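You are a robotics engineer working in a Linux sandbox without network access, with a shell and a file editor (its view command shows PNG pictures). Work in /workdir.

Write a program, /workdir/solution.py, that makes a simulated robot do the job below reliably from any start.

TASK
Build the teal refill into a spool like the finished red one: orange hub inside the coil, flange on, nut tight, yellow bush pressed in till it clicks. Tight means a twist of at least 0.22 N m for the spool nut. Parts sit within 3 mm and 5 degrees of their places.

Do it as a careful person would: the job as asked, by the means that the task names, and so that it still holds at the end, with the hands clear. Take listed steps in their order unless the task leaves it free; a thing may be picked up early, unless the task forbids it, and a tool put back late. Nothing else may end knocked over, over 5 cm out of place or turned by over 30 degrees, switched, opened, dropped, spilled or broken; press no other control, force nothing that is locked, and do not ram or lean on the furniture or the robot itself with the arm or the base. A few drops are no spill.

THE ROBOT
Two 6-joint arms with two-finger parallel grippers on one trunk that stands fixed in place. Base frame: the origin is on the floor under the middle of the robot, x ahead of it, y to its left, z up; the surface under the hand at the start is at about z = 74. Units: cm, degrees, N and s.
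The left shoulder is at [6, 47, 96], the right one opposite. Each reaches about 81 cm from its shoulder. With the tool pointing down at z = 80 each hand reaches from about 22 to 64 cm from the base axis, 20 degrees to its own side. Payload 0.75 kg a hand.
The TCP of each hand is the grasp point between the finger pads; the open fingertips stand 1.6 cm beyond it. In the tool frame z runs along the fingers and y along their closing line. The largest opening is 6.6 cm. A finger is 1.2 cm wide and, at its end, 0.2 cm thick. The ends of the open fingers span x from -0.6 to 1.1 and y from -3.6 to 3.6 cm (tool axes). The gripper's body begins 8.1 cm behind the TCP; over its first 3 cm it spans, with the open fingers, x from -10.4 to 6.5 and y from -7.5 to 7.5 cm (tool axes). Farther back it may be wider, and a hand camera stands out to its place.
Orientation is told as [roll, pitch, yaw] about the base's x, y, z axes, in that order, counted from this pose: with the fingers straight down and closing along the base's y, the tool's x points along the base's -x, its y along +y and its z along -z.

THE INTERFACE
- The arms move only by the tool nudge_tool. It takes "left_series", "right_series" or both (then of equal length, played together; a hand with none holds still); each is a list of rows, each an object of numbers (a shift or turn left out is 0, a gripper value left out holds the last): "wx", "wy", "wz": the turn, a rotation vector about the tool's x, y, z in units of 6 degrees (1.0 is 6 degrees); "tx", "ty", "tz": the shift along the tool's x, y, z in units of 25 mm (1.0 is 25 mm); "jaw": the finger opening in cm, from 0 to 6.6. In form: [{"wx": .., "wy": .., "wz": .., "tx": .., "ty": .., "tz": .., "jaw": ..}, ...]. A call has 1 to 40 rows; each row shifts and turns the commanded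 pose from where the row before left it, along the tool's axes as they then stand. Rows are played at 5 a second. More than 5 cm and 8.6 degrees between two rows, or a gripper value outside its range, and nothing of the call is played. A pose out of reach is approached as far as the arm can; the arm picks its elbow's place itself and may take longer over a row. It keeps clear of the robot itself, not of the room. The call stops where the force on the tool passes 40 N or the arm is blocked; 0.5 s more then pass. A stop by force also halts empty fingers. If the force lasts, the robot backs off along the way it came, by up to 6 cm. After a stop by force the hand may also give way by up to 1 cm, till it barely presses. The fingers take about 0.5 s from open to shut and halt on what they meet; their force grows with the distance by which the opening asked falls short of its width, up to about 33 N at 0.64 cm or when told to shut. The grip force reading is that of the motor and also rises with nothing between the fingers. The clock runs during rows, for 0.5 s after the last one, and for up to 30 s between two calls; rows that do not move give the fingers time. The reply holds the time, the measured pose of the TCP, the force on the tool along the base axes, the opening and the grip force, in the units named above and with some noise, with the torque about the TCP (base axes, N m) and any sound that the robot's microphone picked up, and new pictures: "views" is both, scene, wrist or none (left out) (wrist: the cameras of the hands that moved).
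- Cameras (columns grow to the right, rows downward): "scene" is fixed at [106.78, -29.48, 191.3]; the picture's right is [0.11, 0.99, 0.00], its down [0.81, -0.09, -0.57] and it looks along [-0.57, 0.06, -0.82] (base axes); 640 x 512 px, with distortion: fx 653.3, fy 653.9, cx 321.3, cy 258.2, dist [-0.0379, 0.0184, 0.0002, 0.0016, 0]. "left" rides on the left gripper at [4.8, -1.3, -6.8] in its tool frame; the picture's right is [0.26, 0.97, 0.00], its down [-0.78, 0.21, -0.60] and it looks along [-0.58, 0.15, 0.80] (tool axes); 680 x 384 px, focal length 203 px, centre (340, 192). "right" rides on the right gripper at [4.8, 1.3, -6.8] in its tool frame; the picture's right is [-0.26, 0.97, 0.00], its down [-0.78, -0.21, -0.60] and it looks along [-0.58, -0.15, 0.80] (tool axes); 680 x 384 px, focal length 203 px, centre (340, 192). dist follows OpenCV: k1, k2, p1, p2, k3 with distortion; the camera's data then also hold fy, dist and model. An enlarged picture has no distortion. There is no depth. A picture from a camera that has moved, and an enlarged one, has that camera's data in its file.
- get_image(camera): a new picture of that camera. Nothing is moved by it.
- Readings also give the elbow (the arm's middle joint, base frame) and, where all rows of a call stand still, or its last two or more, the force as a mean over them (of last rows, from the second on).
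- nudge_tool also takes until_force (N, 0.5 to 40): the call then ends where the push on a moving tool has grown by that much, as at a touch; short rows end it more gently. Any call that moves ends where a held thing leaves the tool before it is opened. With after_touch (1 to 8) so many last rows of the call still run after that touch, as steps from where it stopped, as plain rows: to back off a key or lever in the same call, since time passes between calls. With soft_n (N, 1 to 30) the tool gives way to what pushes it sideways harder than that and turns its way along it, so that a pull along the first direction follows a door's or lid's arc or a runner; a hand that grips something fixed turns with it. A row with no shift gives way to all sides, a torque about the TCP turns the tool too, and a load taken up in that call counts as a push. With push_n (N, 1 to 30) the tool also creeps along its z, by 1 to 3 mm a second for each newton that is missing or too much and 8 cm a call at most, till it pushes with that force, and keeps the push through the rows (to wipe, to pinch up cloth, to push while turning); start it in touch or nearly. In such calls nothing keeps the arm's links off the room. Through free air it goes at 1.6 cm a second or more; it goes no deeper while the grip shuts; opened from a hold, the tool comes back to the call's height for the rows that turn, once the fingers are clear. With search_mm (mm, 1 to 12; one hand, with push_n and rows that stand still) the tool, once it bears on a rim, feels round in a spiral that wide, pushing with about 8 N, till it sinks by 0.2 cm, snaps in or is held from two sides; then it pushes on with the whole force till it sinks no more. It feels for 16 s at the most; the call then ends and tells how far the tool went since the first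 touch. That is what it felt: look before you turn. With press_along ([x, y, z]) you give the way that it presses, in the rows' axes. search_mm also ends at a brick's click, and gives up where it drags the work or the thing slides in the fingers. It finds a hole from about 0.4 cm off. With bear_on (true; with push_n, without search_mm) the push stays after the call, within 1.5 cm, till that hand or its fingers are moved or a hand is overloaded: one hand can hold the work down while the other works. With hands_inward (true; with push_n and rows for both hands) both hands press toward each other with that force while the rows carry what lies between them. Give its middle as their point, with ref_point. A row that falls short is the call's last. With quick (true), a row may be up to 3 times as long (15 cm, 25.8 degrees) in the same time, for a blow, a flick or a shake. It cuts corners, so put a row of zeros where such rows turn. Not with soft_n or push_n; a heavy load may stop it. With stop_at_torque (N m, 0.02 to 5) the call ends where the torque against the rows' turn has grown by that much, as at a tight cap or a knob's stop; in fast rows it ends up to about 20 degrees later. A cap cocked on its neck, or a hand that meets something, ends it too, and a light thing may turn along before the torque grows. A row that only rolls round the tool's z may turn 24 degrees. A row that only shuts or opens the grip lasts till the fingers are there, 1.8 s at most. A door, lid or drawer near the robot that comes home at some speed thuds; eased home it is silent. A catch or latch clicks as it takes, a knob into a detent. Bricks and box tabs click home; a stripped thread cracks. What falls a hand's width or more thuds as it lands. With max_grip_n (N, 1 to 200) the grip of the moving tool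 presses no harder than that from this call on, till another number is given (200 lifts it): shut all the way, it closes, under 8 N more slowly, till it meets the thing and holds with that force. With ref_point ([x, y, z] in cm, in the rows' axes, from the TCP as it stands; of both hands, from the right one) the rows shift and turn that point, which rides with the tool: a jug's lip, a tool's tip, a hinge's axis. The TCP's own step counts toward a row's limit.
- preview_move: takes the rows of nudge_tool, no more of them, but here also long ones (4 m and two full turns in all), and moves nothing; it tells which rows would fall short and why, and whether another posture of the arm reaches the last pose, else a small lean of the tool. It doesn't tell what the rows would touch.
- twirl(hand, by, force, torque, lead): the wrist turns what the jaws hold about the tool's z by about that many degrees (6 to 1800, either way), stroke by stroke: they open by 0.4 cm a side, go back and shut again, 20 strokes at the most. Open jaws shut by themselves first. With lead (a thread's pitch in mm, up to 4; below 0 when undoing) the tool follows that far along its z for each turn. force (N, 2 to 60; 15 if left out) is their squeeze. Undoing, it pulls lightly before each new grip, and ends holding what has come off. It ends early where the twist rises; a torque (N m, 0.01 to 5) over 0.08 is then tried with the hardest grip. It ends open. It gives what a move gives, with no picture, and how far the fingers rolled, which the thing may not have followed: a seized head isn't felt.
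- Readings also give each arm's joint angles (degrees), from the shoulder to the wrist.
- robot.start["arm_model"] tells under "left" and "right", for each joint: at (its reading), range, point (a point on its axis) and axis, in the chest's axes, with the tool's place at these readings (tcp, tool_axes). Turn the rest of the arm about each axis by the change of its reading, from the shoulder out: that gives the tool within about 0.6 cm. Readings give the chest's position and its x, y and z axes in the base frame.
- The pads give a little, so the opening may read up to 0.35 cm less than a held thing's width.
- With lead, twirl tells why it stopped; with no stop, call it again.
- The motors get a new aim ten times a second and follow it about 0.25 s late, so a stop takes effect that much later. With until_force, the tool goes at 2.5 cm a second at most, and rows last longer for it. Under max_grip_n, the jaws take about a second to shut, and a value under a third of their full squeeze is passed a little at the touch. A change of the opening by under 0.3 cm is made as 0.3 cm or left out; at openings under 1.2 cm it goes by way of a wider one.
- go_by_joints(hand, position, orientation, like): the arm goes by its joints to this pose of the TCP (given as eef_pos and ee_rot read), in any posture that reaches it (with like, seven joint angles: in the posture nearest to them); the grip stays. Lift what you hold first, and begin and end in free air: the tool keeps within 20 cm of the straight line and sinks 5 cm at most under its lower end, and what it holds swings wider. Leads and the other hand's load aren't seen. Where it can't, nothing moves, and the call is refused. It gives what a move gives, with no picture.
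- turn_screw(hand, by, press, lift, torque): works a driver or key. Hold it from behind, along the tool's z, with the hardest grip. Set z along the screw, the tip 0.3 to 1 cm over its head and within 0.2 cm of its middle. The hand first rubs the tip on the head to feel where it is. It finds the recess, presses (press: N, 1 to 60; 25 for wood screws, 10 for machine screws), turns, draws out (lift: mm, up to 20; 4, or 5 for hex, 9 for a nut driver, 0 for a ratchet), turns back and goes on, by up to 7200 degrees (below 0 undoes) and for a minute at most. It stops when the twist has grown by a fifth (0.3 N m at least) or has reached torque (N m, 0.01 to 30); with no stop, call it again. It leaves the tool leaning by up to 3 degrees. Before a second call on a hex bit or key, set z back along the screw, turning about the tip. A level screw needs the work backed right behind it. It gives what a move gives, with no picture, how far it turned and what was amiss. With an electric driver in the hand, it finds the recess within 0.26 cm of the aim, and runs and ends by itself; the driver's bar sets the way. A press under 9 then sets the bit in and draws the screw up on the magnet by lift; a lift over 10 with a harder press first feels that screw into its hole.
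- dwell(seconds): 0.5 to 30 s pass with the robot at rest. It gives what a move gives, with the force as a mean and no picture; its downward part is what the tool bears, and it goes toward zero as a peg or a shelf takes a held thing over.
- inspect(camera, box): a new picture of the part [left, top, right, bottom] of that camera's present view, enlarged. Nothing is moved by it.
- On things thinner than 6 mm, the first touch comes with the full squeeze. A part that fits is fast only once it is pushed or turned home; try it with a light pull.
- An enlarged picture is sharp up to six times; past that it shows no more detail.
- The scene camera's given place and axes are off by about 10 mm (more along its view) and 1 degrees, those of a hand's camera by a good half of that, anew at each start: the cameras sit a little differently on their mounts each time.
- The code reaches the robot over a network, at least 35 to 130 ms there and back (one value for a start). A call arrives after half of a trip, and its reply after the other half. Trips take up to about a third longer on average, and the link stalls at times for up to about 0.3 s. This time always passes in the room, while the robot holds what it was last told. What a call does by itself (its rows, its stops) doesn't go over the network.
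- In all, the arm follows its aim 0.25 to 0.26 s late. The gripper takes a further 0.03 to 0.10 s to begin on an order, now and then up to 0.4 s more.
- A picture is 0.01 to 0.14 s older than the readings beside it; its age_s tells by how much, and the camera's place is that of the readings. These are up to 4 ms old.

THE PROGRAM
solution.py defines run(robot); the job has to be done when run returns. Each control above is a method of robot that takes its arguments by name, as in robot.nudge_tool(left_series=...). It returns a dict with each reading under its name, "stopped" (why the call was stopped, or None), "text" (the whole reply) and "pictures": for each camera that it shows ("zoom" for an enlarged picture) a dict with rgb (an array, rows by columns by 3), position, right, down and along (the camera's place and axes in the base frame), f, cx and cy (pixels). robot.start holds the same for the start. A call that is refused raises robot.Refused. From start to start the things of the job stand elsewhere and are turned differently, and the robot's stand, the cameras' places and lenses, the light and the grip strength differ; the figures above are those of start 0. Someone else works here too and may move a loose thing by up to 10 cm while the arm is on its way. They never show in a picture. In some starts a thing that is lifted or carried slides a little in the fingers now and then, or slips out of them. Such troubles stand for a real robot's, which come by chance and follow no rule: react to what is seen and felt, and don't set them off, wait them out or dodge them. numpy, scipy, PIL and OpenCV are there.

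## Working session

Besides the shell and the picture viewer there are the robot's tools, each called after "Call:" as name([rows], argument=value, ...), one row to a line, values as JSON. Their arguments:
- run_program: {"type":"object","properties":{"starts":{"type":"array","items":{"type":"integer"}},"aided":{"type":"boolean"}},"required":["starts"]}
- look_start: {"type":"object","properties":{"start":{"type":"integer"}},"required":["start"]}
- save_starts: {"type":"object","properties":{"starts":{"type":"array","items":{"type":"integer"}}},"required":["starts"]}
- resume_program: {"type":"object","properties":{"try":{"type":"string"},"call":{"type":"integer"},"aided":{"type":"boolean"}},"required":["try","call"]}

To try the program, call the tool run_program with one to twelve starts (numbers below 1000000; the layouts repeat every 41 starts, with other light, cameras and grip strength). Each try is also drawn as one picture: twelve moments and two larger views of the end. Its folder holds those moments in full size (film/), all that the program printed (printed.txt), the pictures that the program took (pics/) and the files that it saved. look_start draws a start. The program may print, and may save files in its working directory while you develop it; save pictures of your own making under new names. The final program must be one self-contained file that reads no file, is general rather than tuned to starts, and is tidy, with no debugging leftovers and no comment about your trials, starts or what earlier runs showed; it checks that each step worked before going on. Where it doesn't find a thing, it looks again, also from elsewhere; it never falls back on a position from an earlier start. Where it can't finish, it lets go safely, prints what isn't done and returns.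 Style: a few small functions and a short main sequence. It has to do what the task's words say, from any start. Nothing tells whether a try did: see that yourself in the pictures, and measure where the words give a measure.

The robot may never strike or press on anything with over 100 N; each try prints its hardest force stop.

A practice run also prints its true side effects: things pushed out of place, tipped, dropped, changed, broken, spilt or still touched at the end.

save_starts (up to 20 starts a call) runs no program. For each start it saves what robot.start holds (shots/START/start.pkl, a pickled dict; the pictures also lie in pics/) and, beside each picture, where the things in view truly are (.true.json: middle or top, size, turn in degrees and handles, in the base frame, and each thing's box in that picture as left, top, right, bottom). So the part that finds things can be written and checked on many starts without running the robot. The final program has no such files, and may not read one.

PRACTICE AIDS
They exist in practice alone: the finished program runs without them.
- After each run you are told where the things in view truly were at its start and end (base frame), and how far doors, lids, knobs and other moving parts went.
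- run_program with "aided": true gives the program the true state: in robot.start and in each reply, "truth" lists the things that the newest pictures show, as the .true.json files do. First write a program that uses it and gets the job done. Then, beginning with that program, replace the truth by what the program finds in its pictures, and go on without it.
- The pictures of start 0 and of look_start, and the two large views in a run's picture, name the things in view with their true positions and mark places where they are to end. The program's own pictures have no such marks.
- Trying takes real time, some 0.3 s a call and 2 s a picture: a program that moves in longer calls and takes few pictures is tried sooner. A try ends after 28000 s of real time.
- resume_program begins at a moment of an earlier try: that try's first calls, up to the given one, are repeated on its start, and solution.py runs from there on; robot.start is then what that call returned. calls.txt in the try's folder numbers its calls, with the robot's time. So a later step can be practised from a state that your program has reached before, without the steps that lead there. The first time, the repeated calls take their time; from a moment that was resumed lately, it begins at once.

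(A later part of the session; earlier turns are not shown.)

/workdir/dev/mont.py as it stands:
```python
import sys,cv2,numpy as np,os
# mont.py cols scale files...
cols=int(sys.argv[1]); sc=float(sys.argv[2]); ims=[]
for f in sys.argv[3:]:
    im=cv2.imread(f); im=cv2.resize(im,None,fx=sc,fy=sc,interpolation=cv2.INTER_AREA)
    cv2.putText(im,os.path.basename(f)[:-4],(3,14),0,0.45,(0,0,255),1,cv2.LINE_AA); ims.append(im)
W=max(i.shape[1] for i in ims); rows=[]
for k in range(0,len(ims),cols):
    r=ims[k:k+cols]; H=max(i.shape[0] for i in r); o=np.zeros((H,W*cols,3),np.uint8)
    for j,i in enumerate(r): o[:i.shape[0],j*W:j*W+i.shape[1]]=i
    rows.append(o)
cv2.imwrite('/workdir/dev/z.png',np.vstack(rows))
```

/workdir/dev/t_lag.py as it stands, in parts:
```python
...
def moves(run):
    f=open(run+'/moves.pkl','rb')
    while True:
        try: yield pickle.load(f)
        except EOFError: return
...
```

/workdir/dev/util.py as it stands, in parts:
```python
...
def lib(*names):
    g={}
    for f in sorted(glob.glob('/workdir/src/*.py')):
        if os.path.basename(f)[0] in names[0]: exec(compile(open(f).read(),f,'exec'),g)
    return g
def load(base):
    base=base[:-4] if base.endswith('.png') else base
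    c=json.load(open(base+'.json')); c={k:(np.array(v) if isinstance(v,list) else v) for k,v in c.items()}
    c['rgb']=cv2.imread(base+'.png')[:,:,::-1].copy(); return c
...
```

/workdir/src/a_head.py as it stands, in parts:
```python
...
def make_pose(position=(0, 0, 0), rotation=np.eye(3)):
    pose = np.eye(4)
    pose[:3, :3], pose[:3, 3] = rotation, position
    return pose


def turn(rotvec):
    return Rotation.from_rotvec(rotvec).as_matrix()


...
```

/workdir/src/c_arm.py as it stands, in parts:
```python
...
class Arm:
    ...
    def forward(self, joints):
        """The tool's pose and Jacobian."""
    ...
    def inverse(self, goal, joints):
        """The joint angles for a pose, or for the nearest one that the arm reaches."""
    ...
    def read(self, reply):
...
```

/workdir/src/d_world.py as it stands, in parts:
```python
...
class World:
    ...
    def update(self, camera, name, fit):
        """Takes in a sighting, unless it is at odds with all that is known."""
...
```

```bash
cd /workdir && R=runs/026_start3; awk -F'[][]' '$2>=468 && $2<=478' $R/calls.log | sed "s/nudge r //; s/'//g" | cut -c1-150;  awk -F'[][]' '$2>=543 && $2<=557' $R/calls.log | sed "s/nudge r //; s/'//g" | cut -c1-150; awk -F'[][]' '$2>=497 && $2<=504' $R/log.txt | cut -c1-140;  awk -F'[][]' '$2>=380 && $2<=389' runs/026_start18/log.txt | cut -c1-140; python3 dev/mont.py 2 0.8 $R/$(awk -F'[][]' '$2==503' $R/log.txt | grep -o "fit[0-9]*" | head -1).jpg $(awk -F'[][]' '$2>=385 && $2<=388' runs/026_start18/log.txt | grep -o "fit[0-9]*" | sed 's/^/runs\/026_start18\//; s/$/.jpg/')
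```

```text
[468] t625.9 n4  p[40.27, -40.64, 85.51] r[1.3, -0.6, 34.4] F[-1.0, -0.6, -9.2] T[0.07, -0.28, -0.02] gap 2.21 gf 33.4
[470] t629.5 n13  p[42.73, -55.87, 87.3] r[1.9, 0.8, -18.7] F[-11.8, 2.9, -0.7] T[-0.16, -0.23, 0.08] gap 2.21 gf 32.8
[471] t631.7 n8  p[42.6, -55.69, 87.22] r[2.1, 0.2, 11.1] F[7.3, -1.7, -0.6] T[-0.11, -0.03, 0.06] gap 2.21 gf 33.3
[472] t632.9 n3  p[42.48, -55.66, 84.42] r[2.9, 1.8, 11.4] F[2.1, -0.6, 4.3] T[-0.02, 0.3, 0.05] gap 2.21 gf 33.0
[474] t635.2 n6  p[42.39, -55.49, 76.53] r[3.5, 3.5, 11.7] F[1.5, 0.4, 4.9] T[-0.01, 0.31, 0.08] gap 2.21 gf 33.5
[476] t636.8 n3  p[42.4, -55.53, 75.7] r[4.0, 4.8, 11.1] F[-17.7, 4.3, 21.9] T[-0.33, -0.24, -0.01] gap 2.21 gf 32.9
[477] t638.1 n3  p[42.54, -55.57, 75.73] r[4.6, 5.8, 10.7] F[7.4, -1.1, 2.7] T[-0.1, 0.32, 0.07] gap 2.21 gf 33.4
[478] t639.3 nudge l n3  p[29.72, 34.07, 98.3] r[-0.4, -19.4, -28.5] F[0.0, 0.0, 0.7] T[0.0, -0.02, -0.02] gap 6.61 gf 0.0
[543] t771.2 n4  p[50.87, -64.16, 85.81] r[2.2, -0.5, -25.1] F[3.7, 0.2, 4.2] T[0.09, 0.28, 0.05] gap 2.38 gf 32.7
[545] t773.6 n7  p[50.83, -64.16, 77.73] r[2.1, -0.5, -25.0] F[2.9, -0.8, 4.8] T[0.06, 0.32, 0.07] gap 2.38 gf 32.9
[547] t775.3 n3  p[50.7, -64.19, 77.29] r[1.9, -0.4, -25.5] F[3.2, -0.4, 5.2] T[0.22, 0.2, -0.06] gap 2.38 gf 33.3
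[548] t776.5 n3  p[50.83, -64.18, 76.95] r[2.1, -0.7, -25.4] F[-8.0, 1.9, 3.9] T[0.17, 0.23, -0.04] gap 2.38 gf 33.1
[549] t777.7 n3  p[50.62, -64.17, 76.38] r[2.0, -0.2, -25.4] F[-2.1, 1.3, 4.3] T[0.0, -0.01, -0.04] gap 2.38 gf 32.6
[550] t779.0 n3  p[50.75, -64.22, 75.88] r[2.0, -0.2, -25.3] F[-12.8, 5.3, 4.0] T[0.14, 0.26, -0.02] gap 2.38 gf 33.0
[551] t780.2 n3  p[50.85, -64.27, 75.86] r[2.0, -0.5, -25.4] F[-12.7, 4.4, 9.7] T[0.13, 0.36, 0.02] gap 2.38 gf 33.0
[552] t781.4 n3  p[51.01, -64.34, 75.81] r[2.0, -1.0, -25.4] F[0.3, -1.5, 15.8] T[0.18, 0.38, 0.0] gap 2.38 gf 33.3
[553] t782.4 n2  p[51.03, -64.34, 75.83] r[2.1, -1.0, -25.8] F[1.0, -1.3, -0.4] T[-0.11, -0.13, -0.01] gap 2.38 gf 33.2
[554] t783.8 n3  p[51.03, -64.34, 75.84] r[2.1, -1.0, -25.8] F[1.1, 0.2, -1.2] T[-0.02, -0.05, 0.01] gap 3.76 gf 0.1
[555] t785.4 n5  p[50.96, -64.25, 78.27] r[2.4, -0.7, -25.6] F[-0.6, 0.2, -8.4] T[-0.17, -0.26, 0.09] gap 3.76 gf 0.1
[556] t787.5 n7  p[50.81, -64.14, 86.84] r[2.5, -0.7, -25.8] F[0.1, -0.4, -8.3] T[-0.02, -0.32, -0.05] gap 3.76 gf 0.0
[557] t788.7 n3  p[50.31, -64.05, 87.94] r[2.1, 0.3, -25.0] F[-0.5, 0.0, -6.7] T[-0.02, -0.27, -0.06] gap 3.76 gf 0.1
[497]    fit169 scene bush sh0.56 n88 b1.00 reach2.2 d[-1.14 -1.36 -0.96] tilt[ 1.17 -1.08]
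[497]    fit170 scene bush sh0.91 n191 b0.00 reach2.2 d[-1.24 -1.47 -1.85] tilt[ 103.63 -146.36]
[497]    FOUND bush [ 42.5  -55.98  74.85] tilt 179 TRUE [42.4, -55.8, 75.0] foot 74.0 tilt 180 yaw 80.0
[498]    fit171 scene flange sh0.91 n221 b0.36 reach1.2 d[ 0.34  0.19 -0.  ] tilt[0.09 0.11]
[499]    fit172 scene half sh0.95 n119 b1.00 reach0.6 d[ 0.02  0.01 -0.02] tilt[0.1  0.11]
[499] PUT_ON bush
[499] STAND_UP bush
[500] MOVE_TO_SPOT right bush (np.float64(0.0), 0, 0) [ 51.   -63.75  74.  ] (np.float64(0.0), 0)
[500] PICK right bush (np.float64(0.0), 0, 0)
[503]    fit173 wrist bush sh0.36 n75 b0.00 reach3.3 d[ 0.96 -0.19 -1.11] tilt[ -62.64 -145.1 ]
[503] TROUBLE in pick the bush is not where it was
[503] TROUBLE in move_to_spot the bush is not where it was
[503] TROUBLE in stand_up the bush is not where it was
[503] TROUBLE in put_on the bush is not where it was
[503] RECOVER bush True
[380]    settle 1: [0.05 0.05 0.15] -> [0.01 0.03 0.09] [0.1 0.1 0. ]
[381]   REL regrip_nut nut [ 0.02 -0.01  5.85] [-0.15 -0.58] | T [0.  0.  5.9] tilt 0 yaw 12.0; half [51.6, -33.3] yaw -95.0
[382]    roll {'push_n': 12} q6 162.7 twist 0.44 z 81.57 [-1.3, -1.1, 16.2]
[384] REGRIP_NUT right
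[386]    fit146 wrist flange sh0.90 n128 b0.00 reach1.6 d[ 0.   -0.06 -0.  ] tilt[0.29 0.04]
[387]    fit147 wrist half sh0.96 n52 b1.00 reach0.6 d[-0.11  0.06 -0.02] tilt[-0.13 -0.28]
[388]    fit148 wrist nut sh0.41 n50 b0.19 reach0.4 d[ 0.08 -0.1   0.25] tilt[ 0.96 -1.82]
[388] TROUBLE in regrip_nut the nut is not seen on the spindle
[388]   REL regrip_nut nut [ 0.02 -0.01  5.75] [-0.16 -0.57] | T [0.  0.  5.8] tilt 0 yaw 50.0; half [52.2, -32.9] yaw 90.0
[388] TROUBLE in tighten the nut is not seen on the spindle
[388] RECOVER nut False
```

View /workdir/dev/z.png

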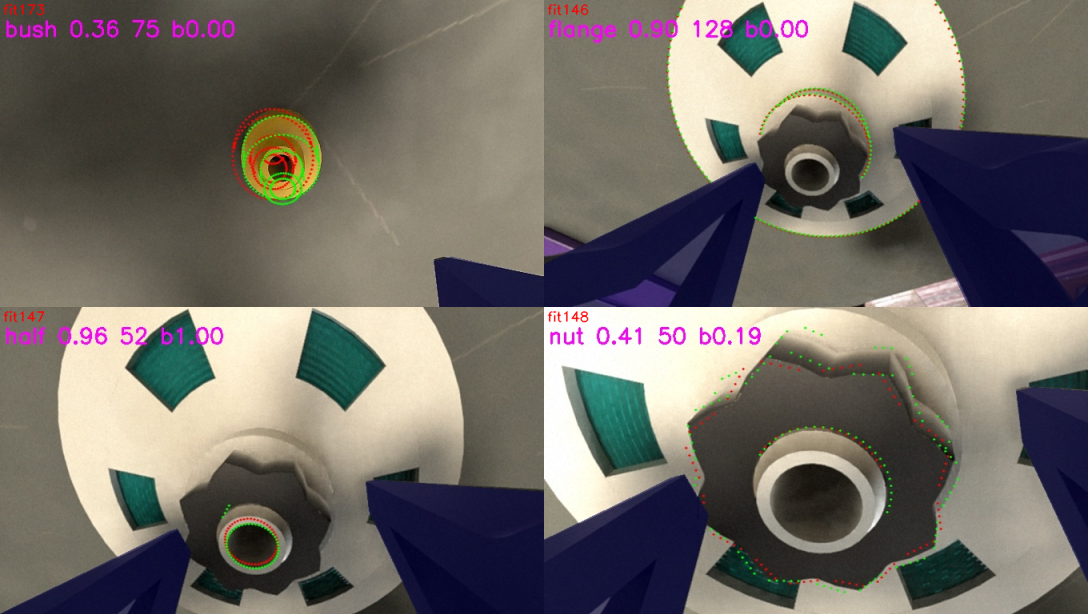

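```bash
cd /workdir && cat > dev/t_lag5.py <<'E'
import sys; sys.path.insert(0,'/workdir/dev')
from util import *
g=lib('abc'); globals().update(g)
data=[]
for d in sorted(sum([glob.glob('/workdir/runs/%s_*'%k) for k in sys.argv[1:]],[])):
    class R: start=pickle.load(open(glob.glob('/workdir/shots/%d/start.pkl'%(int(d.split('start')[-1])%41))[0],'rb'))
    f=open(d+'/moves.pkl','rb'); ms=[]
    while True:
        try: ms.append(pickle.load(f))
        except EOFError: break
    arm=Arm(R,'right'); cmd=None; seg=0
    for n,nm,side,k,o in ms:
        if side!='right': continue
        q0=arm.joints.copy(); arm.read(o); rows=k.get('right_series',[])
        if cmd is None or o['stopped'] or 'push_n' in k: cmd=arm.forward(arm.joints)[0]; seg+=1; continue
        for r in rows: cmd=cmd@make_pose([2.5*r.get(a,0) for a in ('tx','ty','tz')],turn(np.radians([6*r.get(a,0) for a in ('wx','wy','wz')])))
        qc=arm.inverse(cmd,arm.joints); P=arm.pose
        data.append((d,seg,n,len(rows),np.degrees(arm.joints-q0),np.degrees(qc-arm.joints),norm((P[:3,3]-arm.shoulder)[:2]),P[2,3],arm.gap,o['right_ft_force']))
pickle.dump(data,open('/tmp/lag.pkl','wb'))
for x in data:
    if x[0].endswith('026_start3') and 456<=x[2]<=477: print(x[2],x[3],'moved',x[4][[0,1,2,4]],'lead',x[5][[0,1,2,4]],'R%.0f z%.1f'%x[6:8],x[9])
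E
python3 dev/t_lag5.py 026 025
```

```text
457 4 moved [-0.24  4.94  1.63 -5.25] lead [-0.12 -0.04  0.08 -0.12] R35 z82.4 [2.8, 0.0, 5.6]
459 3 moved [-0.01 -0.63  0.43 -0.24] lead [-0.01 -1.07 -0.18  0.11] R34 z82.6 [12.8, 1.8, -5.5]
460 3 moved [-0.   -1.    0.08 -0.11] lead [ 0.14 -1.33 -0.25  0.21] R35 z83.2 [7.6, 0.5, -6.8]
461 5 moved [ 0.07  4.01  1.38 -5.84] lead [ 0.21  0.34 -0.37  0.13] R35 z80.3 [2.1, -0.7, 7.1]
463 3 moved [ 0.05  0.18  0.01 -0.5 ] lead [ 0.34  0.16 -0.38  0.02] R35 z80.2 [0.0, -0.5, 5.3]
464 3 moved [ 0.03  0.19 -0.5   0.8 ] lead [ 0.42 -0.02 -1.22  0.62] R35 z80.2 [-9.6, -2.5, -0.2]
465 3 moved [ 0.35  0.01 -0.1   0.35] lead [ 0.07 -0.03 -1.11  0.27] R35 z80.2 [-9.3, -1.7, -0.6]
466 5 moved [-0.03 -4.43 -1.03  5.06] lead [ 0.11 -1.11 -1.14  0.46] R35 z83.3 [-0.2, 0.1, -8.5]
468 4 moved [-0.   -2.88 -1.1   4.02] lead [ 0.12 -0.94 -1.18  0.3 ] R35 z85.5 [-1.0, -0.6, -9.2]
470 13 moved [-24.31   2.9   -8.58   6.36] lead [ 0.    0.06 -1.18  0.54] R38 z87.3 [-11.8, 2.9, -0.7]
471 8 moved [0.3  0.04 0.12 0.25] lead [ 0.26 -0.88 -0.23  0.13] R38 z87.2 [7.3, -1.7, -0.6]
472 3 moved [-0.01  3.89  0.53 -2.62] lead [ 0.43  0.05 -0.09 -0.1 ] R37 z84.4 [2.1, -0.6, 4.3]
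474 6 moved [  0.32  11.14   0.98 -10.33] lead [ 0.2   0.05 -0.05 -0.23] R37 z76.5 [1.5, 0.4, 4.9]
476 3 moved [-0.03  1.88 -1.23  0.72] lead [-0.1   1.15 -0.99 -0.54] R37 z75.7 [-17.7, 4.3, 21.9]
```

```bash
cd /workdir && wc -l src/*.py && cat dev/build.sh && cat src/a_head.py src/c_arm.py
```

```text
   67 src/a_head.py
  262 src/b_vision.py
  152 src/c_arm.py
  234 src/d_world.py
   69 src/e_survey.py
  285 src/f_grip.py
  300 src/g_job.py
 1369 total
#!/bin/bash
# build.sh "letters" extra files... -> solution.py
cd /workdir; L=$1; shift
cat src/[$L]_*.py "$@" > solution.py && python3 -m py_compile solution.py
"""Builds the teal refill into a spool: coil, hub, flange, nut and bush go onto the spool half in that order.

Lengths are in cm. A pose is a 4 x 4 matrix; a part's frame has its origin in the middle of its underside.
"""
import itertools
import re

import cv2
import numpy as np
from numpy.linalg import inv, norm
from scipy.spatial.distance import cdist
from scipy.spatial.transform import Rotation

UP = np.array([0.0, 0.0, 1.0])
TOOL_DOWN = np.diag([-1.0, 1.0, -1.0])
TABLE_Z = 74.0


class Trouble(Exception):
    """A step that could not be done."""


def require(condition, what):
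    if not condition:
        raise Trouble(what)


def make_pose(position=(0, 0, 0), rotation=np.eye(3)):
    pose = np.eye(4)
    pose[:3, :3], pose[:3, 3] = rotation, position
    return pose


def turn(rotvec):
    return Rotation.from_rotvec(rotvec).as_matrix()


def apply(pose, points):
    return np.asarray(points, float) @ pose[:3, :3].T + pose[:3, 3]


def unit(v):
    return v / (norm(v, axis=-1, keepdims=True) + 1e-12)


def swing(a, b):
    """The smallest rotation vector that takes direction a to direction b."""
    axis = np.cross(unit(a), unit(b))
    return unit(axis) * np.arctan2(norm(axis), unit(a) @ unit(b))


def angle(a, b):
    return np.degrees(norm(swing(a, b)))


def wrap(degrees, period):
    return (degrees + period / 2) % period - period / 2


def difference(goal, pose):
    """The shift and the rotation vector that take pose to goal."""
    return np.r_[goal[:3, 3] - pose[:3, 3], Rotation.from_matrix(goal[:3, :3] @ pose[:3, :3].T).as_rotvec()]


def raised(pose, height):
    return make_pose(height * UP) @ pose


# ---------------------------------------------------------------- arms

JOINTS = [0, 1, 3, 4, 5, 6]
FRICTION_LAG = np.radians([0.1, 0.85, 0.36, 0.05, 0.12, 0.1])
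STEP_SCATTER = np.radians([0.04, 0.04, 0.04, 0.2, 0.2, 0.2])
WRIST_REACH = 58.3


class Arm:
    """One arm. Its poses are the true ones: the readings with the estimated joint offsets.

    A joint moves only once its command leads it by the lag that its friction causes.
    """

    def __init__(self, robot, side):
        self.robot, self.side = robot, side
        model, chest = robot.start["arm_model"][side], np.array(robot.start["chest position"])
        self.at, self.limits = np.radians(model["at"])[JOINTS], np.radians(model["range"])[JOINTS]
        self.points, self.axes = np.array(model["point"])[JOINTS] + chest, unit(np.array(model["axis"])[JOINTS])
        self.home = make_pose(model["tcp"] + chest, Rotation.from_matrix(np.transpose(model["tool_axes"])).as_matrix())
        self.shoulder = self.points[1]
        self.offsets, self.lead = np.zeros(6), np.zeros(6)
        self.joints, self.travelled, self.heard_click = self.at, 0.0, False
        self.read(robot.start)

    def forward(self, joints):
        """The tool's pose and Jacobian."""
        chain, points, axes = np.eye(4), [], []
        for point, axis, rotation in zip(self.points, self.axes, turn(self.axes * (joints - self.at)[:, None])):
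            points.append(apply(chain, point))
            axes.append(chain[:3, :3] @ axis)
            chain = chain @ make_pose(point - rotation @ point, rotation)
        pose = chain @ self.home
        return pose, np.c_[np.cross(axes, pose[:3, 3] - np.array(points)), axes].T

    def inverse(self, goal, joints):
        """The joint angles for a pose, or for the nearest one that the arm reaches."""
        scale = np.repeat([1.0, 20.0], 3)
        for _ in range(40):
            pose, jacobian = self.forward(joints)
            jacobian, miss = scale[:, None] * jacobian, scale * difference(goal, pose)
            if norm(miss) < 1e-3:
                break
            step = np.linalg.solve(jacobian.T @ jacobian + 0.3 * np.eye(6), jacobian.T @ miss)
            joints = np.clip(joints + step / max(1, np.abs(step).max() / 0.3), *self.limits.T)
        return joints

    def read(self, reply):
        self.reply = reply
        rotation = Rotation.from_euler("xyz", reply[self.side + "_ee_rot"], degrees=True).as_matrix() @ TOOL_DOWN
        before = self.joints
        self.joints = self.inverse(make_pose(reply[self.side + "_eef_pos"], rotation),
                                   np.radians(reply[self.side + "_joint angles"])[JOINTS])
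        self.travelled += np.abs(self.joints - before).sum()
        self.gap = reply[self.side + "_finger_gap"]
        self.twist = -rotation[:, 2] @ reply[self.side + "_ft_torque"]

    @property
    def pose(self):
        return self.forward(self.joints + self.offsets)[0]

    @property
    def roll(self):
        return np.degrees(self.joints[5])

    def stretch(self, pose):
        """How far the wrist is from the shoulder at this pose of the tool."""
        return norm(apply(pose, [0, 0, -20]) - self.shoulder)

    def play(self, rows, **options):
        """Plays rows and tells whether they ran to their end."""
        for first in range(0, len(rows), 40):
            self.read(self.robot.nudge_tool(**{self.side + "_series": rows[first:first + 40]}, **options))
            self.heard_click |= bool(re.search("heard.*(snap|click)", self.reply["text"]))
            if self.reply["stopped"] or "hand out of reach" in self.reply["text"]:
                self.lead = np.zeros(6)
                require(options, f"the {self.side} hand fell short: {self.reply['stopped'] or 'out of reach'}")
                return False
        return True

    def jaw(self, opening):
        self.play([{"jaw": float(opening)}, {}, {}])

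    def roll_to(self, degrees, shift=np.zeros(3), **options):
        """Turns the tool about its own axis till the last joint is at that angle, after a shift."""
        way = degrees - self.roll
        count = int(abs(way) / 23.5) + 1
        first = [row(make_pose(self.pose[:3, :3].T @ shift))] * bool(shift.any())
        self.play(first + [{"wz": float(way / count / 6)}] * count + [{}] * 3, **options)

    def press(self, force, rows=6, **options):
        """Pushes straight down with that force. The push stays in the command."""
        self.play([{}] * rows, push_n=force, press_along=(-self.pose[2, :3]).tolist(), **options)
        self.lead = np.zeros(6)

    def ease_off(self, opening):
        """Takes back a push, which would make the freed hand drop, and opens the fingers."""
        self.press(1)
        self.play([{"jaw": opening}, {"tz": -0.2}, {}])

    def relax(self):
        """Sets the command where the arm is, so that it no longer leans on what it has touched."""
        self.play([row(inv(self.forward(self.joints + self.lead)[0]) @ self.forward(self.joints)[0]), {}])
        self.lead = np.zeros(6)

    def step(self, change, speed=2.0, free=True, **options):
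        """Turns the joints by so much, with the tool on a straight line, making up for their friction.
        Unless the move is through free air, what it falls short by stays in the command."""
        before, way = self.joints, np.sign(change) * (np.abs(change) > 2e-4)
        lead = np.where(way, way * np.maximum(way * self.lead, FRICTION_LAG), self.lead)
        start, taut, end = (self.forward(before + ahead)[0] for ahead in (self.lead, lead, lead + change))
        motion = difference(end, taut)
        count = int(np.ceil(max(norm(motion[:3]) / speed, np.degrees(norm(motion[3:])) / 5.2, 0.1)))
        shares = np.arange(1, count + 1) / count
        if count > 3:
            shares = (1 - np.cos(np.pi * shares)) / 2
        path = [start, taut] + [make_pose(taut[:3, 3] + s * motion[:3], turn(s * motion[3:]) @ taut[:3, :3]) for s in shares]
        if self.play([row(inv(a) @ b) for a, b in zip(path, path[1:])] + [{}], **options):
            lead = lead + change - (self.joints - before)
            slid = free & (way * (self.joints - before) > np.radians(0.12))
            self.lead = np.where(slid, np.sign(lead) * FRICTION_LAG, lead)

    def move(self, goal, speed=2.0, **options):
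        self.step(self.inverse(goal, self.joints + self.offsets) - self.offsets - self.joints, speed, **options)

    def settle(self, goal, point, sideways=0.05, upward=0.15, tilt=1.0):
        """Trims the pose till a point (in the tool's frame) is where the goal has it, moving few joints."""
        weights = 1 / np.r_[sideways, sideways, upward, np.radians([tilt, tilt, 4])]
        for tried in range(8):
            pose, jacobian = self.forward(self.joints + self.offsets)
            jacobian[:3] += np.cross(jacobian[3:].T, pose[:3, :3] @ point).T
            jacobian = weights[:, None] * jacobian
            miss = weights * difference(goal @ make_pose(point), pose @ make_pose(point))
            if norm(miss) < 1.4 + 0.25 * tried:
                break
            self.step(min((self.trim(jacobian, miss, mask) for mask in range(1, 64)), key=lambda t: t[0])[1])

    def trim(self, jacobian, miss, mask):
        """The cost and the joint changes of a correction by the joints in the bit mask."""
        used = np.array([bool(mask >> k & 1) for k in range(6)])
        change = np.zeros(6)
        change[used] = np.linalg.lstsq(jacobian[:, used], miss, rcond=None)[0]
        doubt = used * (STEP_SCATTER + 0.15 * np.maximum(FRICTION_LAG - np.sign(change) * self.lead, 0))
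        return norm(miss - jacobian @ change) ** 2 + norm(jacobian * doubt) ** 2, change


def row(motion):
    """A row of nudge_tool for a motion in the tool's frame."""
    values = np.r_[motion[:3, 3] / 2.5, Rotation.from_matrix(motion[:3, :3]).as_rotvec(degrees=True) / 6]
    return dict(zip(("tx", "ty", "tz", "wx", "wy", "wz"), values.tolist()))
```

```bash
cd /workdir && cat src/g_job.py
```

```text
# ---------------------------------------------------------------- the job

# Heights of a part's underside on the spool: just before it meets a close fit, where it is let go, where it then rests.
STACK = {"coil": (1.7, 0.45, 0.45), "hub": (7.9, 3.25, 1.05), "flange": (6.0, 4.05, 4.05),
         "nut": (7.9, 6.4, 6.4), "bush": (7.9, 6.75, 6.75)}
NUT_SEAT, BUSH_SEAT = 5.75, 6.6
PITCH = 0.2
TIGHT = 0.45  # N m at the wrist's motor: the nut's 0.22, the joint's own friction and a margin


def over_spool(world, height):
    return world.pose("half")[:3, 3] + height * UP


def on_spool(world, name):
    """How far a part is off the spool's axis, how high it is and how much it tilts."""
    pose = inv(world.pose("half")) @ world.pose(name)
    return norm(pose[:2, 3]), pose[2, 3], angle(pose[:3, 2], UP)


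def widest_on_spool(world):
    return next((name for name in ("flange", "coil") if name in world.mounted), "half")


def see_spool(world, camera):
    return any([world.look(camera, name) for name in dict.fromkeys([widest_on_spool(world), "half"])])


def spool_was_touched(world):
    """The spool may have slid on the table, and the loose parts on it within their play."""
    world.may_have_slid("half", 0.3)
    if world.mounted:
        world.may_have_slid(widest_on_spool(world), 0.1)


def search(world, name):
    """Looks for a part all over the table: with the scene camera, then from above with each hand's camera."""
    find = world.find if name == widest_on_spool(world) else world.find_fallen
    if find(name, "scene", world.survey("scene")):
        return
    for side, y in ("right", -50), ("right", -20), ("left", 15):
        arm, place = world.arms[side], np.array([36, y, 100])
        arm.move(within_reach(arm, make_pose(place, tool_rotation(bearing(arm, place) / 2, 18))), 3)
        found = find(name, side, world.survey(side))
        park(arm)
        if found:
            return
    raise Trouble(f"the {name} cannot be found")


def get_ready(world):
    for arm in world.arms.values():
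        arm.jaw(6.6)
        park(arm)
    survey = world.survey("scene")
    for name in SHAPES:
        world.find(name, "scene", survey)
    for side in SIDES:
        world.calibrate(side)
    if "half" not in world.local:
        search(world, "half")


def fetch(world, arm, name):
    """Takes a part with the right hand; one that lies too far away is first handed on by the left."""
    def plan(most_lean):
        return plan_grip(world, arm, name, over_spool(world, STACK[name][1]), 9.6 - STACK[name][1], most_lean)

    if toppled(world.pose(name)):
        stand_up(world, name)
    if not plan(24):
        park(arm)
        left, spot = world.arms["left"], free_spot(world, name)
        grip = plan_grip(world, left, name, spot, 3, 44)
        if grip:
            move_to_spot(world, left, name, grip, spot)
            park(left)
    require(plan(44), f"the {name} is out of reach")
    pick(world, arm, name, plan(44))


def carry_to_spool(world, arm, name):
    """Stops beside the spindle, where the hand's camera sees it past the part, then goes over it."""
    side = 1 if world.local[name][1, 3] > 1 else -1
    for side in side, side, -side:
        above = over_spool(world, 9.6)
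        aside = holding_at(world, arm, name, above)[:3, :2] @ [2, side * max(SHAPES[name].radius + 2.7, arm.gap + 2.5)]
        bring(world, arm, name, above + aside * [1, 1, 0])
        if see_spool(world, arm.side):
            return bring(world, arm, name, over_spool(world, 9.6), 1.5)
        park(arm)
        search(world, widest_on_spool(world))
    raise Trouble("the spool is not seen")


def got_down(world, arm, name):
    """Looks at the part and the spool after they have met. Tells whether the part is where it can be let go."""
    world.may_have_slid("half", 0.3)
    check_hold(world, arm, name)
    return on_spool(world, name)[1] < STACK[name][1] + 0.35


def lower(world, arm, name):
    """Lines the part up just above its fit and lowers it. A flat part that catches is moved round in a spiral;
    the coil and the hub would tip in the fingers. Tells whether it went on."""
    gate, rest, _ = STACK[name]
    bring(world, arm, name, over_spool(world, gate + 0.7), 1)
    see_spool(world, arm.side)
    sink(world, arm, name, over_spool(world, gate))
    arm.settle(holding_at(world, arm, name, over_spool(world, gate)), world.local[name][:3, 3], upward=0.2)
    sink(world, arm, name, over_spool(world, rest))
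    arm.relax()
    if got_down(world, arm, name):
        return True
    if name not in ("coil", "hub"):
        arm.press(5, search_mm=4)
        arm.press(1)
    return got_down(world, arm, name)


def sits_on_spool(world, name, height):
    off, z, tilt = on_spool(world, name)
    return off < 0.35 and z < height + 0.22 and tilt < 3.5


def confirm(world, arm, name, height):
    """Checks that a part that was let go sits on the spool's axis, no higher than that."""
    spool_was_touched(world)
    see_spool(world, arm.side)
    require(world.look(arm.side, name), f"the {name} is not seen on the spool")
    require(sits_on_spool(world, name, height), f"the {name} does not sit right")
    spin = np.arctan2(*(inv(world.pose("half")) @ world.pose(name))[1::-1, 0])
    play = 0.12 if name in ("coil", "flange") else 0.04
    world.put(name, "half", make_pose(min(on_spool(world, name)[1], height) * UP, turn(spin * UP)),
              (play, play, 0.06), (0.3, 0.3, 0))


def draw_half_near(world, name):
    """Brings the spool half to where the right hand can stand upright over it."""
    arm = world.arms["right"]
    if norm((world.pose(name)[:3, 3] - arm.shoulder)[:2]) > 54.5:
        spot = free_spot(world, name, arm)
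        move_to_spot(world, arm, name, plan_grip(world, arm, name, spot, 3, 44), spot)


def put_on(world, name):
    arm = world.arms["right"]
    if name not in world.local:
        search(world, name)
    if on_spool(world, name)[0] < 2.5:
        hover_over_spool(world, arm, 6.6)
        world.look(arm.side, name)
    if not sits_on_spool(world, name, STACK[name][2]):
        fetch(world, arm, name)
        arm.heard_click = False
        for tried in itertools.count(1):
            carry_to_spool(world, arm, name)
            if lower(world, arm, name):
                break
            lift(arm, 9.6 - on_spool(world, name)[1], 1)
            world.may_have_slid("half", 0.4)
            require(tried < 5, f"the {name} does not go on")
        release(world, arm, name, "half")
        world.local[name][2, 3] -= STACK[name][1] - STACK[name][2]
        world.loosen(name, [0, 0, 0.2 * (STACK[name][1] - STACK[name][2]), 0, 0, 0])
    confirm(world, arm, name, STACK[name][2])
    world.mounted.append(name)


def upright_over_spool(world, height, yaw, point=TIP * UP):
    """The upright tool's pose with a point of it on the spool's axis at that height."""
    return make_pose(over_spool(world, height) - tool_rotation(yaw) @ point, tool_rotation(yaw))


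def hover_over_spool(world, arm, opening):
    """Brings the empty hand over the spindle and looks at the spool from there."""
    arm.jaw(opening)
    for height in 13, 10.3:
        yaw = bearing(arm, over_spool(world, 0))
        arm.move(within_reach(arm, upright_over_spool(world, height, yaw)))
        require(see_spool(world, arm.side), "the spool is not where it was")


def regrip_nut(world, arm):
    """Rolls the open hand back as far as it goes and shuts it on two opposite lobes of the nut."""
    def goal():
        yaw, lobe = (np.degrees(np.arctan2(pose[1, 0], pose[0, 0])) for pose in (arm.pose, world.pose("nut")))
        return upright_over_spool(world, on_spool(world, "nut")[1] + 0.7, yaw + 180 + wrap(lobe - yaw, 45))

    arm.roll_to(-148)
    spool_was_touched(world)
    require(see_spool(world, arm.side) and world.look(arm.side, "nut"), "the nut is not seen on the spindle")
    arm.move(goal(), 1)
    arm.settle(goal(), TIP * UP, 0.07, 0.12, 1.0)
    arm.jaw(0)
    require(abs(arm.gap - GRIPS["nut"][2]) < 0.3, "the fingers did not shut on the nut")


def run_nut_down(world, arm, home):
    """One long stroke. Pressing makes the spool wander with the hand, so it is first steered back home.
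    Tells whether the nut has met the flange."""
    before, start = arm.pose[:3, 3], arm.roll
    arm.roll_to(165, (home - over_spool(world, 0)) * [1, 1, 0], push_n=12)
    world.local["half"][:2, 3] += (arm.pose[:3, 3] - before)[:2]
    world.local["nut"][2, 3] = max(world.local["nut"][2, 3] - PITCH * (arm.roll - start) / 360, NUT_SEAT)
    world.loosen("nut", [0, 0, 0.08, 0, 0, 0])
    return arm.twist > 0.22


def twist_home(arm):
    """Turns in small steps, pressing the spool on the table so that it takes the twist. Tells whether it got tight."""
    twists = []
    while len(twists) < 10 and sum(twist - TIGHT for twist in twists if twist > TIGHT) < 0.1:
        arm.roll_to(arm.roll + 4, push_n=22)
        twists.append(arm.twist)
    return max(twists) > TIGHT


def tighten(world, name):
    arm = world.arms["right"]
    hover_over_spool(world, arm, 6.4)
    home, met = over_spool(world, 0), False
    for _ in range(8):
        regrip_nut(world, arm)
        tight = (met or on_spool(world, name)[1] < NUT_SEAT + 0.03) and twist_home(arm)
        met = tight or run_nut_down(world, arm, home)
        arm.ease_off(6.4)
        if tight:
            lift(arm, 3)
            arm.roll_to(0)
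            world.may_have_slid("half", 0.5)
            return confirm(world, arm, name, NUT_SEAT)
    raise Trouble("the nut does not get tight")


def press_in(world, name):
    """Presses on the bush's head with the fingertips, harder each time, till it clicks."""
    arm = world.arms["right"]
    hover_over_spool(world, arm, 4.5)
    goal = upright_over_spool(world, 9.0, bearing(arm, over_spool(world, 0)), TIP)
    arm.jaw(1.3)
    arm.move(goal, 1)
    arm.settle(goal, TIP, 0.08, 0.15, 1.5)
    for push in 12, 20, 25, 28:
        arm.play([{}] * 8, push_n=push)
        if arm.heard_click:
            break
    arm.ease_off(1.3)
    lift(arm, 2)
    arm.jaw(4.5)
    world.may_have_slid("half", 0.6)
    require(arm.heard_click, "the bush did not click")
    confirm(world, arm, name, BUSH_SEAT)


def recover(world, name, recalibrate):
    """After a mishap: frees the hands and looks for the part and the spool anew."""
    clear_hands(world)
    for side in SIDES if recalibrate else ():
        world.arms[side].jaw(6.6)
        world.calibrate(side)
    if name in STACK and name not in world.mounted:
        world.local.pop(name, None)
        search(world, name)
    spool_was_touched(world)
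    if not see_spool(world, "scene"):
        search(world, widest_on_spool(world))


def attempt(world, step, name, tries=8):
    for tried in range(1, tries + 1):
        try:
            if tried > 1:
                recover(world, name, tried % 3 == 1)
            return step(world, name)
        except (Trouble, world.robot.Refused):
            if tried == tries:
                raise


STEPS = [(draw_half_near, "half", "spool half within reach"), (put_on, "coil", "coil on the spool half"),
         (put_on, "hub", "hub inside the coil"), (put_on, "flange", "flange on"), (put_on, "nut", "nut on the spindle"),
         (tighten, "nut", "nut tight"), (put_on, "bush", "bush in the spindle"), (press_in, "bush", "bush clicked home")]


def run(robot):
    world, to_do = World(robot), list(STEPS)
    try:
        get_ready(world)
        while to_do:
            attempt(world, *to_do[0][:2])
            to_do.pop(0)
    except (Trouble, robot.Refused) as trouble:
        print(f"Stopped: {trouble}. Not done: {', '.join(what for _, _, what in to_do)}.")
    try:
        clear_hands(world)
    except (Trouble, robot.Refused) as trouble:
        print(f"The hands are not clear: {trouble}.")
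```

```bash
cd /workdir && cat src/f_grip.py
```

```text
# ---------------------------------------------------------------- taking, carrying and setting down

# The fingertips' height above the part's underside, the opening to come with, the opening read when holding.
GRIPS = {"half": (6.4, 4.5, 2.0), "coil": (2.75, 4.8, 3.5), "hub": (1.0, 6.6, 5.1), "flange": (0.65, 6.6, 4.9),
         "nut": (0.35, 6.4, 4.45), "bush": (1.05, 4.5, 2.29)}
TIP = np.array([0.33, 0, 1.6])
WAIST = np.array([0, 0, 1.4])  # in the widest section of both the hub and the bush
COIL_WALL, COIL_ROLL = 4.45, 5
CARRY_Z = TABLE_Z + 9.6


def bearing(arm, place):
    return np.degrees(np.arctan2(place[1] - arm.shoulder[1], place[0] - arm.shoulder[0]))


def tool_rotation(yaw, lean=0, roll=0):
    return Rotation.from_euler("xyz", [roll, -lean, yaw], degrees=True).as_matrix() @ TOOL_DOWN


def toppled(pose):
    return pose[2, 2] < 0.75


def heading(arm, pose):
    """How far the top of a lying part points out of the arm's plane; 0 for one that stands on an end."""
    if abs(pose[2, 2]) > 0.8:
        return 0.0
    return wrap(np.degrees(np.arctan2(pose[1, 2], pose[0, 2])) - bearing(arm, pose[:3, 3]), 360)


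def foot(name, pose):
    """The middle of a part's underside; if it is toppled, the point under its waist."""
    if not toppled(pose):
        return pose[:3, 3]
    lowest = min(z * pose[2, 2] - r * norm(pose[:2, 2]) for r, z in SHAPES[name].rings)
    return np.r_[apply(pose, WAIST)[:2], pose[2, 3] + lowest]


def level(world, name):
    return foot(name, world.pose(name))[2]


def within_reach(arm, pose):
    while arm.stretch(pose) > WRIST_REACH:
        pose = make_pose(0.2 * unit(arm.shoulder - apply(pose, [0, 0, -20])) * [1, 1, 0.1]) @ pose
    return pose


def lift(arm, height, speed=2.0):
    arm.move(within_reach(arm, raised(arm.pose, height)), speed)


def park(arm):
    """Takes the hand up and back, out of the other hand's way, with its camera facing the table."""
    place = np.array([30, 0.72 * arm.shoulder[1], 98])
    if arm.pose[2, 3] < 88:
        lift(arm, 90 - arm.pose[2, 3])
    if abs(arm.roll) > 100:
        arm.roll_to(0)
    if norm(arm.pose[:3, 3] - place) > 3:
        arm.move(make_pose(place, tool_rotation(bearing(arm, place), 18)), 3)


def grip_pose(arm, name, pose, twist, lean, wall):
    """The tool's pose on a part. The coil is held by its left or right wall, with the inner finger flat on it."""
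    place = foot(name, pose)
    rotation = tool_rotation(bearing(arm, place) + twist, lean, wall * COIL_ROLL)
    corner = 0.5 * abs(np.sin(np.radians(lean)))
    if toppled(pose):
        tip = apply(pose, WAIST) + 0.6 * rotation[:, 2]
        tip[2] = max(tip[2], place[2] + 0.25 + corner)
        return make_pose(tip - rotation @ TIP, rotation)
    tip = (GRIPS[name][0] + corner) * UP - wall * COIL_WALL * unit(rotation[:, 1] * [1, 1, 0])
    return make_pose(place, turn(swing(UP, pose[:3, 2]))) @ make_pose(tip - rotation @ TIP, rotation)


def clearance(world, name, points):
    """How far the points stay from the other parts."""
    least = 9.0
    for other in world.parts():
        local = apply(inv(world.pose(other)), points)
        for _, radius, _, top in SHAPES[other].tubes if other != name else ():
            least = min(least, np.maximum(norm(local[:, :2], axis=1) - radius, local[:, 2] - top).min())
    return least


def plan_grip(world, arm, name, goal, hover, most_lean):
    """The most upright grip that reaches the part, its goal and the hover above that, and keeps the hand clear."""
    pose, options = world.pose(name), []
    twists, across = np.arange(-90, 91, 15.0), wrap(heading(arm, pose), 180)
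    leans = range(-32 * toppled(pose), most_lean + 1, 4)
    if name == "nut":
        lobe = np.degrees(np.arctan2(pose[1, 0], pose[0, 0])) - bearing(arm, pose[:3, 3])
        twists = lobe % 45 + np.arange(-90, 90, 45)
    elif across:
        twists = [across, wrap(across + 90, 180)] if name == "bush" else [across]
    for grip in itertools.product(twists, leans, (-1, 1) if name == "coil" else (0,)):
        start, end = (grip_pose(arm, name, at, *grip) for at in (pose, make_pose(goal)))
        stretch = max(map(arm.stretch, (start, raised(start, 3), end, raised(end, hover))))
        if stretch < WRIST_REACH:
            room = min(clearance(world, name, apply(start, hand_points(GRIPS[name][1]))),
                       clearance(world, name, apply(end, HAND_BODY)))
            cost = abs(grip[1]) + 0.15 * abs(grip[0] - across) + 5 * max(stretch - 56, 0) + 25 * max(1.2 - room, 0)
            options.append((cost, grip))
    return min(options)[1] if options else None


def pick(world, arm, name, grip):
    """Comes down on a part in steps, looking at it from each, shuts the fingers on it and lifts it."""
    def goal(height):
        twist, lean, wall = grip
        lean = min(lean, 28) if height > 3 else lean
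        return within_reach(arm, raised(grip_pose(arm, name, world.pose(name), twist, lean, wall), height))

    arm.jaw(GRIPS[name][1])
    world.may_have_slid(name, 0.7)
    for height in max(CARRY_Z + 2 - level(world, name) - GRIPS[name][0], 5), 3:
        arm.move(goal(height), 2.5)
        require(world.look(arm.side, name), f"the {name} is not where it was")
    arm.settle(goal(3), TIP, 0.12, 0.3, 1.5)
    arm.move(goal(0), 1)
    require(world.look(arm.side, name), f"the {name} is not between the fingers")
    arm.settle(goal(0), TIP, 0.08, 0.1, 1.5)
    arm.jaw(0)
    require(abs(arm.gap - GRIPS[name][2]) < 0.6, f"the fingers did not shut on the {name}")
    world.hand_over(name, arm.side, 0.2, 3)
    lift(arm, 3, 1.2)
    world.loosen(arm.side, np.radians([0.05, 0.2, 0.2, 0.4, 0.4, 0.1]))
    check_hold(world, arm, name)
    lift(arm, max(CARRY_Z - level(world, name), 0.5))
    check_hold(world, arm, name)


def check_hold(world, arm, name):
    """Sees how the part lies in the fingers now."""
    require(arm.gap > GRIPS[name][2] / 2, f"the {name} slipped out of the fingers")
    for shift, tilt in (0.12, 2.5), (0.6, 8):
        world.unsettle(name, apply(inv(world.local[name]), TIP), shift, tilt)
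        if world.look(arm.side, name):
            return
    raise Trouble(f"the {name} is not seen in the fingers")


def holding_at(world, arm, name, place):
    """The tool's pose that holds the part at a place, turned along with the arm, and upright unless it is toppled."""
    part = world.pose(name)
    rotation = turn(np.radians(bearing(arm, place) - bearing(arm, foot(name, part))) * UP)
    if not toppled(part):
        rotation = turn(swing(rotation @ part[:3, 2], UP)) @ rotation
    return within_reach(arm, make_pose(place, rotation) @ make_pose(-foot(name, part)) @ arm.pose)


def bring(world, arm, name, place, speed=2.0):
    arm.move(holding_at(world, arm, name, place), speed)
    check_hold(world, arm, name)


def release(world, arm, name, parent):
    """Opens the fingers a little and takes them up along the part."""
    world.hand_over(name, parent, 0.25, 2.5)
    arm.jaw(min(arm.gap + (0.6 if name == "coil" else 1.4), 6.6))
    lift(arm, 2.5, 1)
    lift(arm, max(CARRY_Z + 3 - arm.pose[2, 3], 1))


def room_around(world, name, bare):
    """For each cell, how far it is from the end of the bare area and from the other parts."""
    room = cv2.distanceTransform(bare.astype(np.uint8), cv2.DIST_L2, 5) * CELL
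    for other in world.parts():
        if name not in world.chain(other):
            keep_off = SHAPES[other].radius + 1.5 * (other == "half")
            room = np.minimum(room, norm(GRID - world.pose(other)[:2, 3], axis=2) - keep_off)
    return room


def cheapest(cost, name):
    require(np.isfinite(cost.min()), f"there is no room to set the {name} down")
    return np.r_[GRID.reshape(-1, 2)[cost.argmin()], TABLE_Z]


def free_spot(world, name, arm=None):
    """A bare place on the table: the nearest one that the arm reaches well, or else one that both arms reach."""
    survey = world.survey("scene")
    reach = {side: norm(GRID - world.arms[side].shoulder[:2], axis=2) for side in SIDES}
    away = norm(GRID - world.pose(name)[:2, 3], axis=2)
    room = room_around(world, name, survey.bare | (away < SHAPES[name].radius + 1.5) & survey.table & (name == "half"))
    if arm:
        cost = away + 9 * np.maximum(np.abs(reach[arm.side] - 43) - 10, 0)
    else:
        cost = np.maximum(reach["left"], reach["right"] + 3) + 0.2 * reach["left"]
    return cheapest(np.where(room > SHAPES[name].radius + (0.7 if name in ("half", "coil") else 2.5), cost, np.inf), name)


def turning_spot(world, name, arm):
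    """A place with room beside it for a hand that leans far over, and that side (90: to the arm's left)."""
    survey, out = world.survey("scene"), GRID - arm.shoulder[:2]
    usable = (room_around(world, name, survey.bare) > 5) & (np.abs(norm(out, axis=2) - 44) < 6)
    room, costs = room_around(world, name, survey.bare | ~survey.table), {}
    for side in -90, 90:
        line = GRID + np.reshape([0, 8, 15], (3, 1, 1, 1)) * unit(out) @ turn(np.radians(side) * UP)[:2, :2].T
        cells = np.clip((line - GRID[0, 0]) / CELL, 0, np.array(room.shape) - 1).astype(int)
        lacking = np.maximum(10 - room[cells[..., 0], cells[..., 1]].min(0), 0)
        costs[side] = np.where(usable, 20 * lacking + norm(GRID - world.pose(name)[:2, 3], axis=2), np.inf)
    side = min(costs, key=lambda side: costs[side].min())
    return cheapest(costs[side], name), side


def sink(world, arm, name, place):
    """Lowers the part to a place in small steps, so that it presses but lightly on what may hold it up."""
    held_up = 0
    while held_up < 0.35 and level(world, name) > place[2] + 0.12:
        aim = holding_at(world, arm, name, np.r_[place[:2], max(level(world, name) - 0.4, place[2])])
        arm.move(aim, free=False)
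        held_up = max(held_up + arm.pose[2, 3] - aim[2, 3] - 0.08, 0)


def set_down(world, arm, name, spot):
    sink(world, arm, name, spot - 1.2 * UP)
    arm.relax()
    release(world, arm, name, None)


def hold_over(arm, spot, twist=0, lean=0):
    arm.move(make_pose([*spot[:2], CARRY_Z + 4], tool_rotation(bearing(arm, spot) + twist, lean)))


def move_to_spot(world, arm, name, grip, spot, posture=None):
    """Takes a part to a spot on the table; on the way the hand may take another posture (twist, lean)."""
    require(grip, f"the {name} is out of reach")
    pick(world, arm, name, grip)
    if posture:
        hold_over(arm, spot)
        hold_over(arm, spot, *posture)
    bring(world, arm, name, np.r_[spot[:2], CARRY_Z])
    bring(world, arm, name, spot + 1.6 * UP)
    set_down(world, arm, name, spot)
    if posture:
        hold_over(arm, spot)
    require(world.look(arm.side, name), f"the {name} did not stay where it was set down")


def next_turn(world, arm, name, spot, side):
    """The grip and the posture for one move of a toppled part: onto the spot with its top to the free side,
    or from there a quarter turn toward upright, with the hand leaning to that side both times."""
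    pose = world.pose(name)
    tilt, top = angle(pose[:3, 2], UP), heading(arm, pose)
    askew = side - top if top else 0
    if norm((pose[:3, 3] - spot)[:2]) > 4 or abs(askew) > 15:
        grip = plan_grip(world, arm, name, spot, 3, 44)
        return grip, grip and (np.clip(wrap(grip[0] + askew, 360), -110, 110), grip[1])
    if not top:
        return (-side, 51, 0), (side, -39)
    tip = tilt - 90 * (tilt > 105)
    return (top, 6 - tip / 2, 0), (-side, 6 + tip / 2)


def stand_up(world, name):
    for arm in world.arms["right"], world.arms["left"]:
        spot, side = turning_spot(world, name, arm)
        if plan_grip(world, arm, name, spot, 3, 44):
            break
    for _ in range(6):
        grip, posture = next_turn(world, arm, name, spot, side)
        move_to_spot(world, arm, name, grip, spot, posture)
        if not toppled(world.pose(name)):
            return park(arm)
    raise Trouble(f"the {name} does not stand up")


def clear_hands(world):
    """Puts down on the table what the hands still hold, opens them and takes them away."""
    for arm in world.arms.values():
        for name in world.parts():
            if world.parent[name] == arm.side and arm.gap > GRIPS[name][2] / 2:
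                lift(arm, max(CARRY_Z - level(world, name), 0.5), 1)
                spot = free_spot(world, name, arm)
                for height in CARRY_Z, TABLE_Z + 1.6:
                    arm.move(holding_at(world, arm, name, np.r_[spot[:2], height]))
                set_down(world, arm, name, spot)
            elif world.parent[name] == arm.side:
                world.hand_over(name, None, 1, 1)
        arm.jaw(min(arm.gap + 1.4, 6.6))
        park(arm)
```

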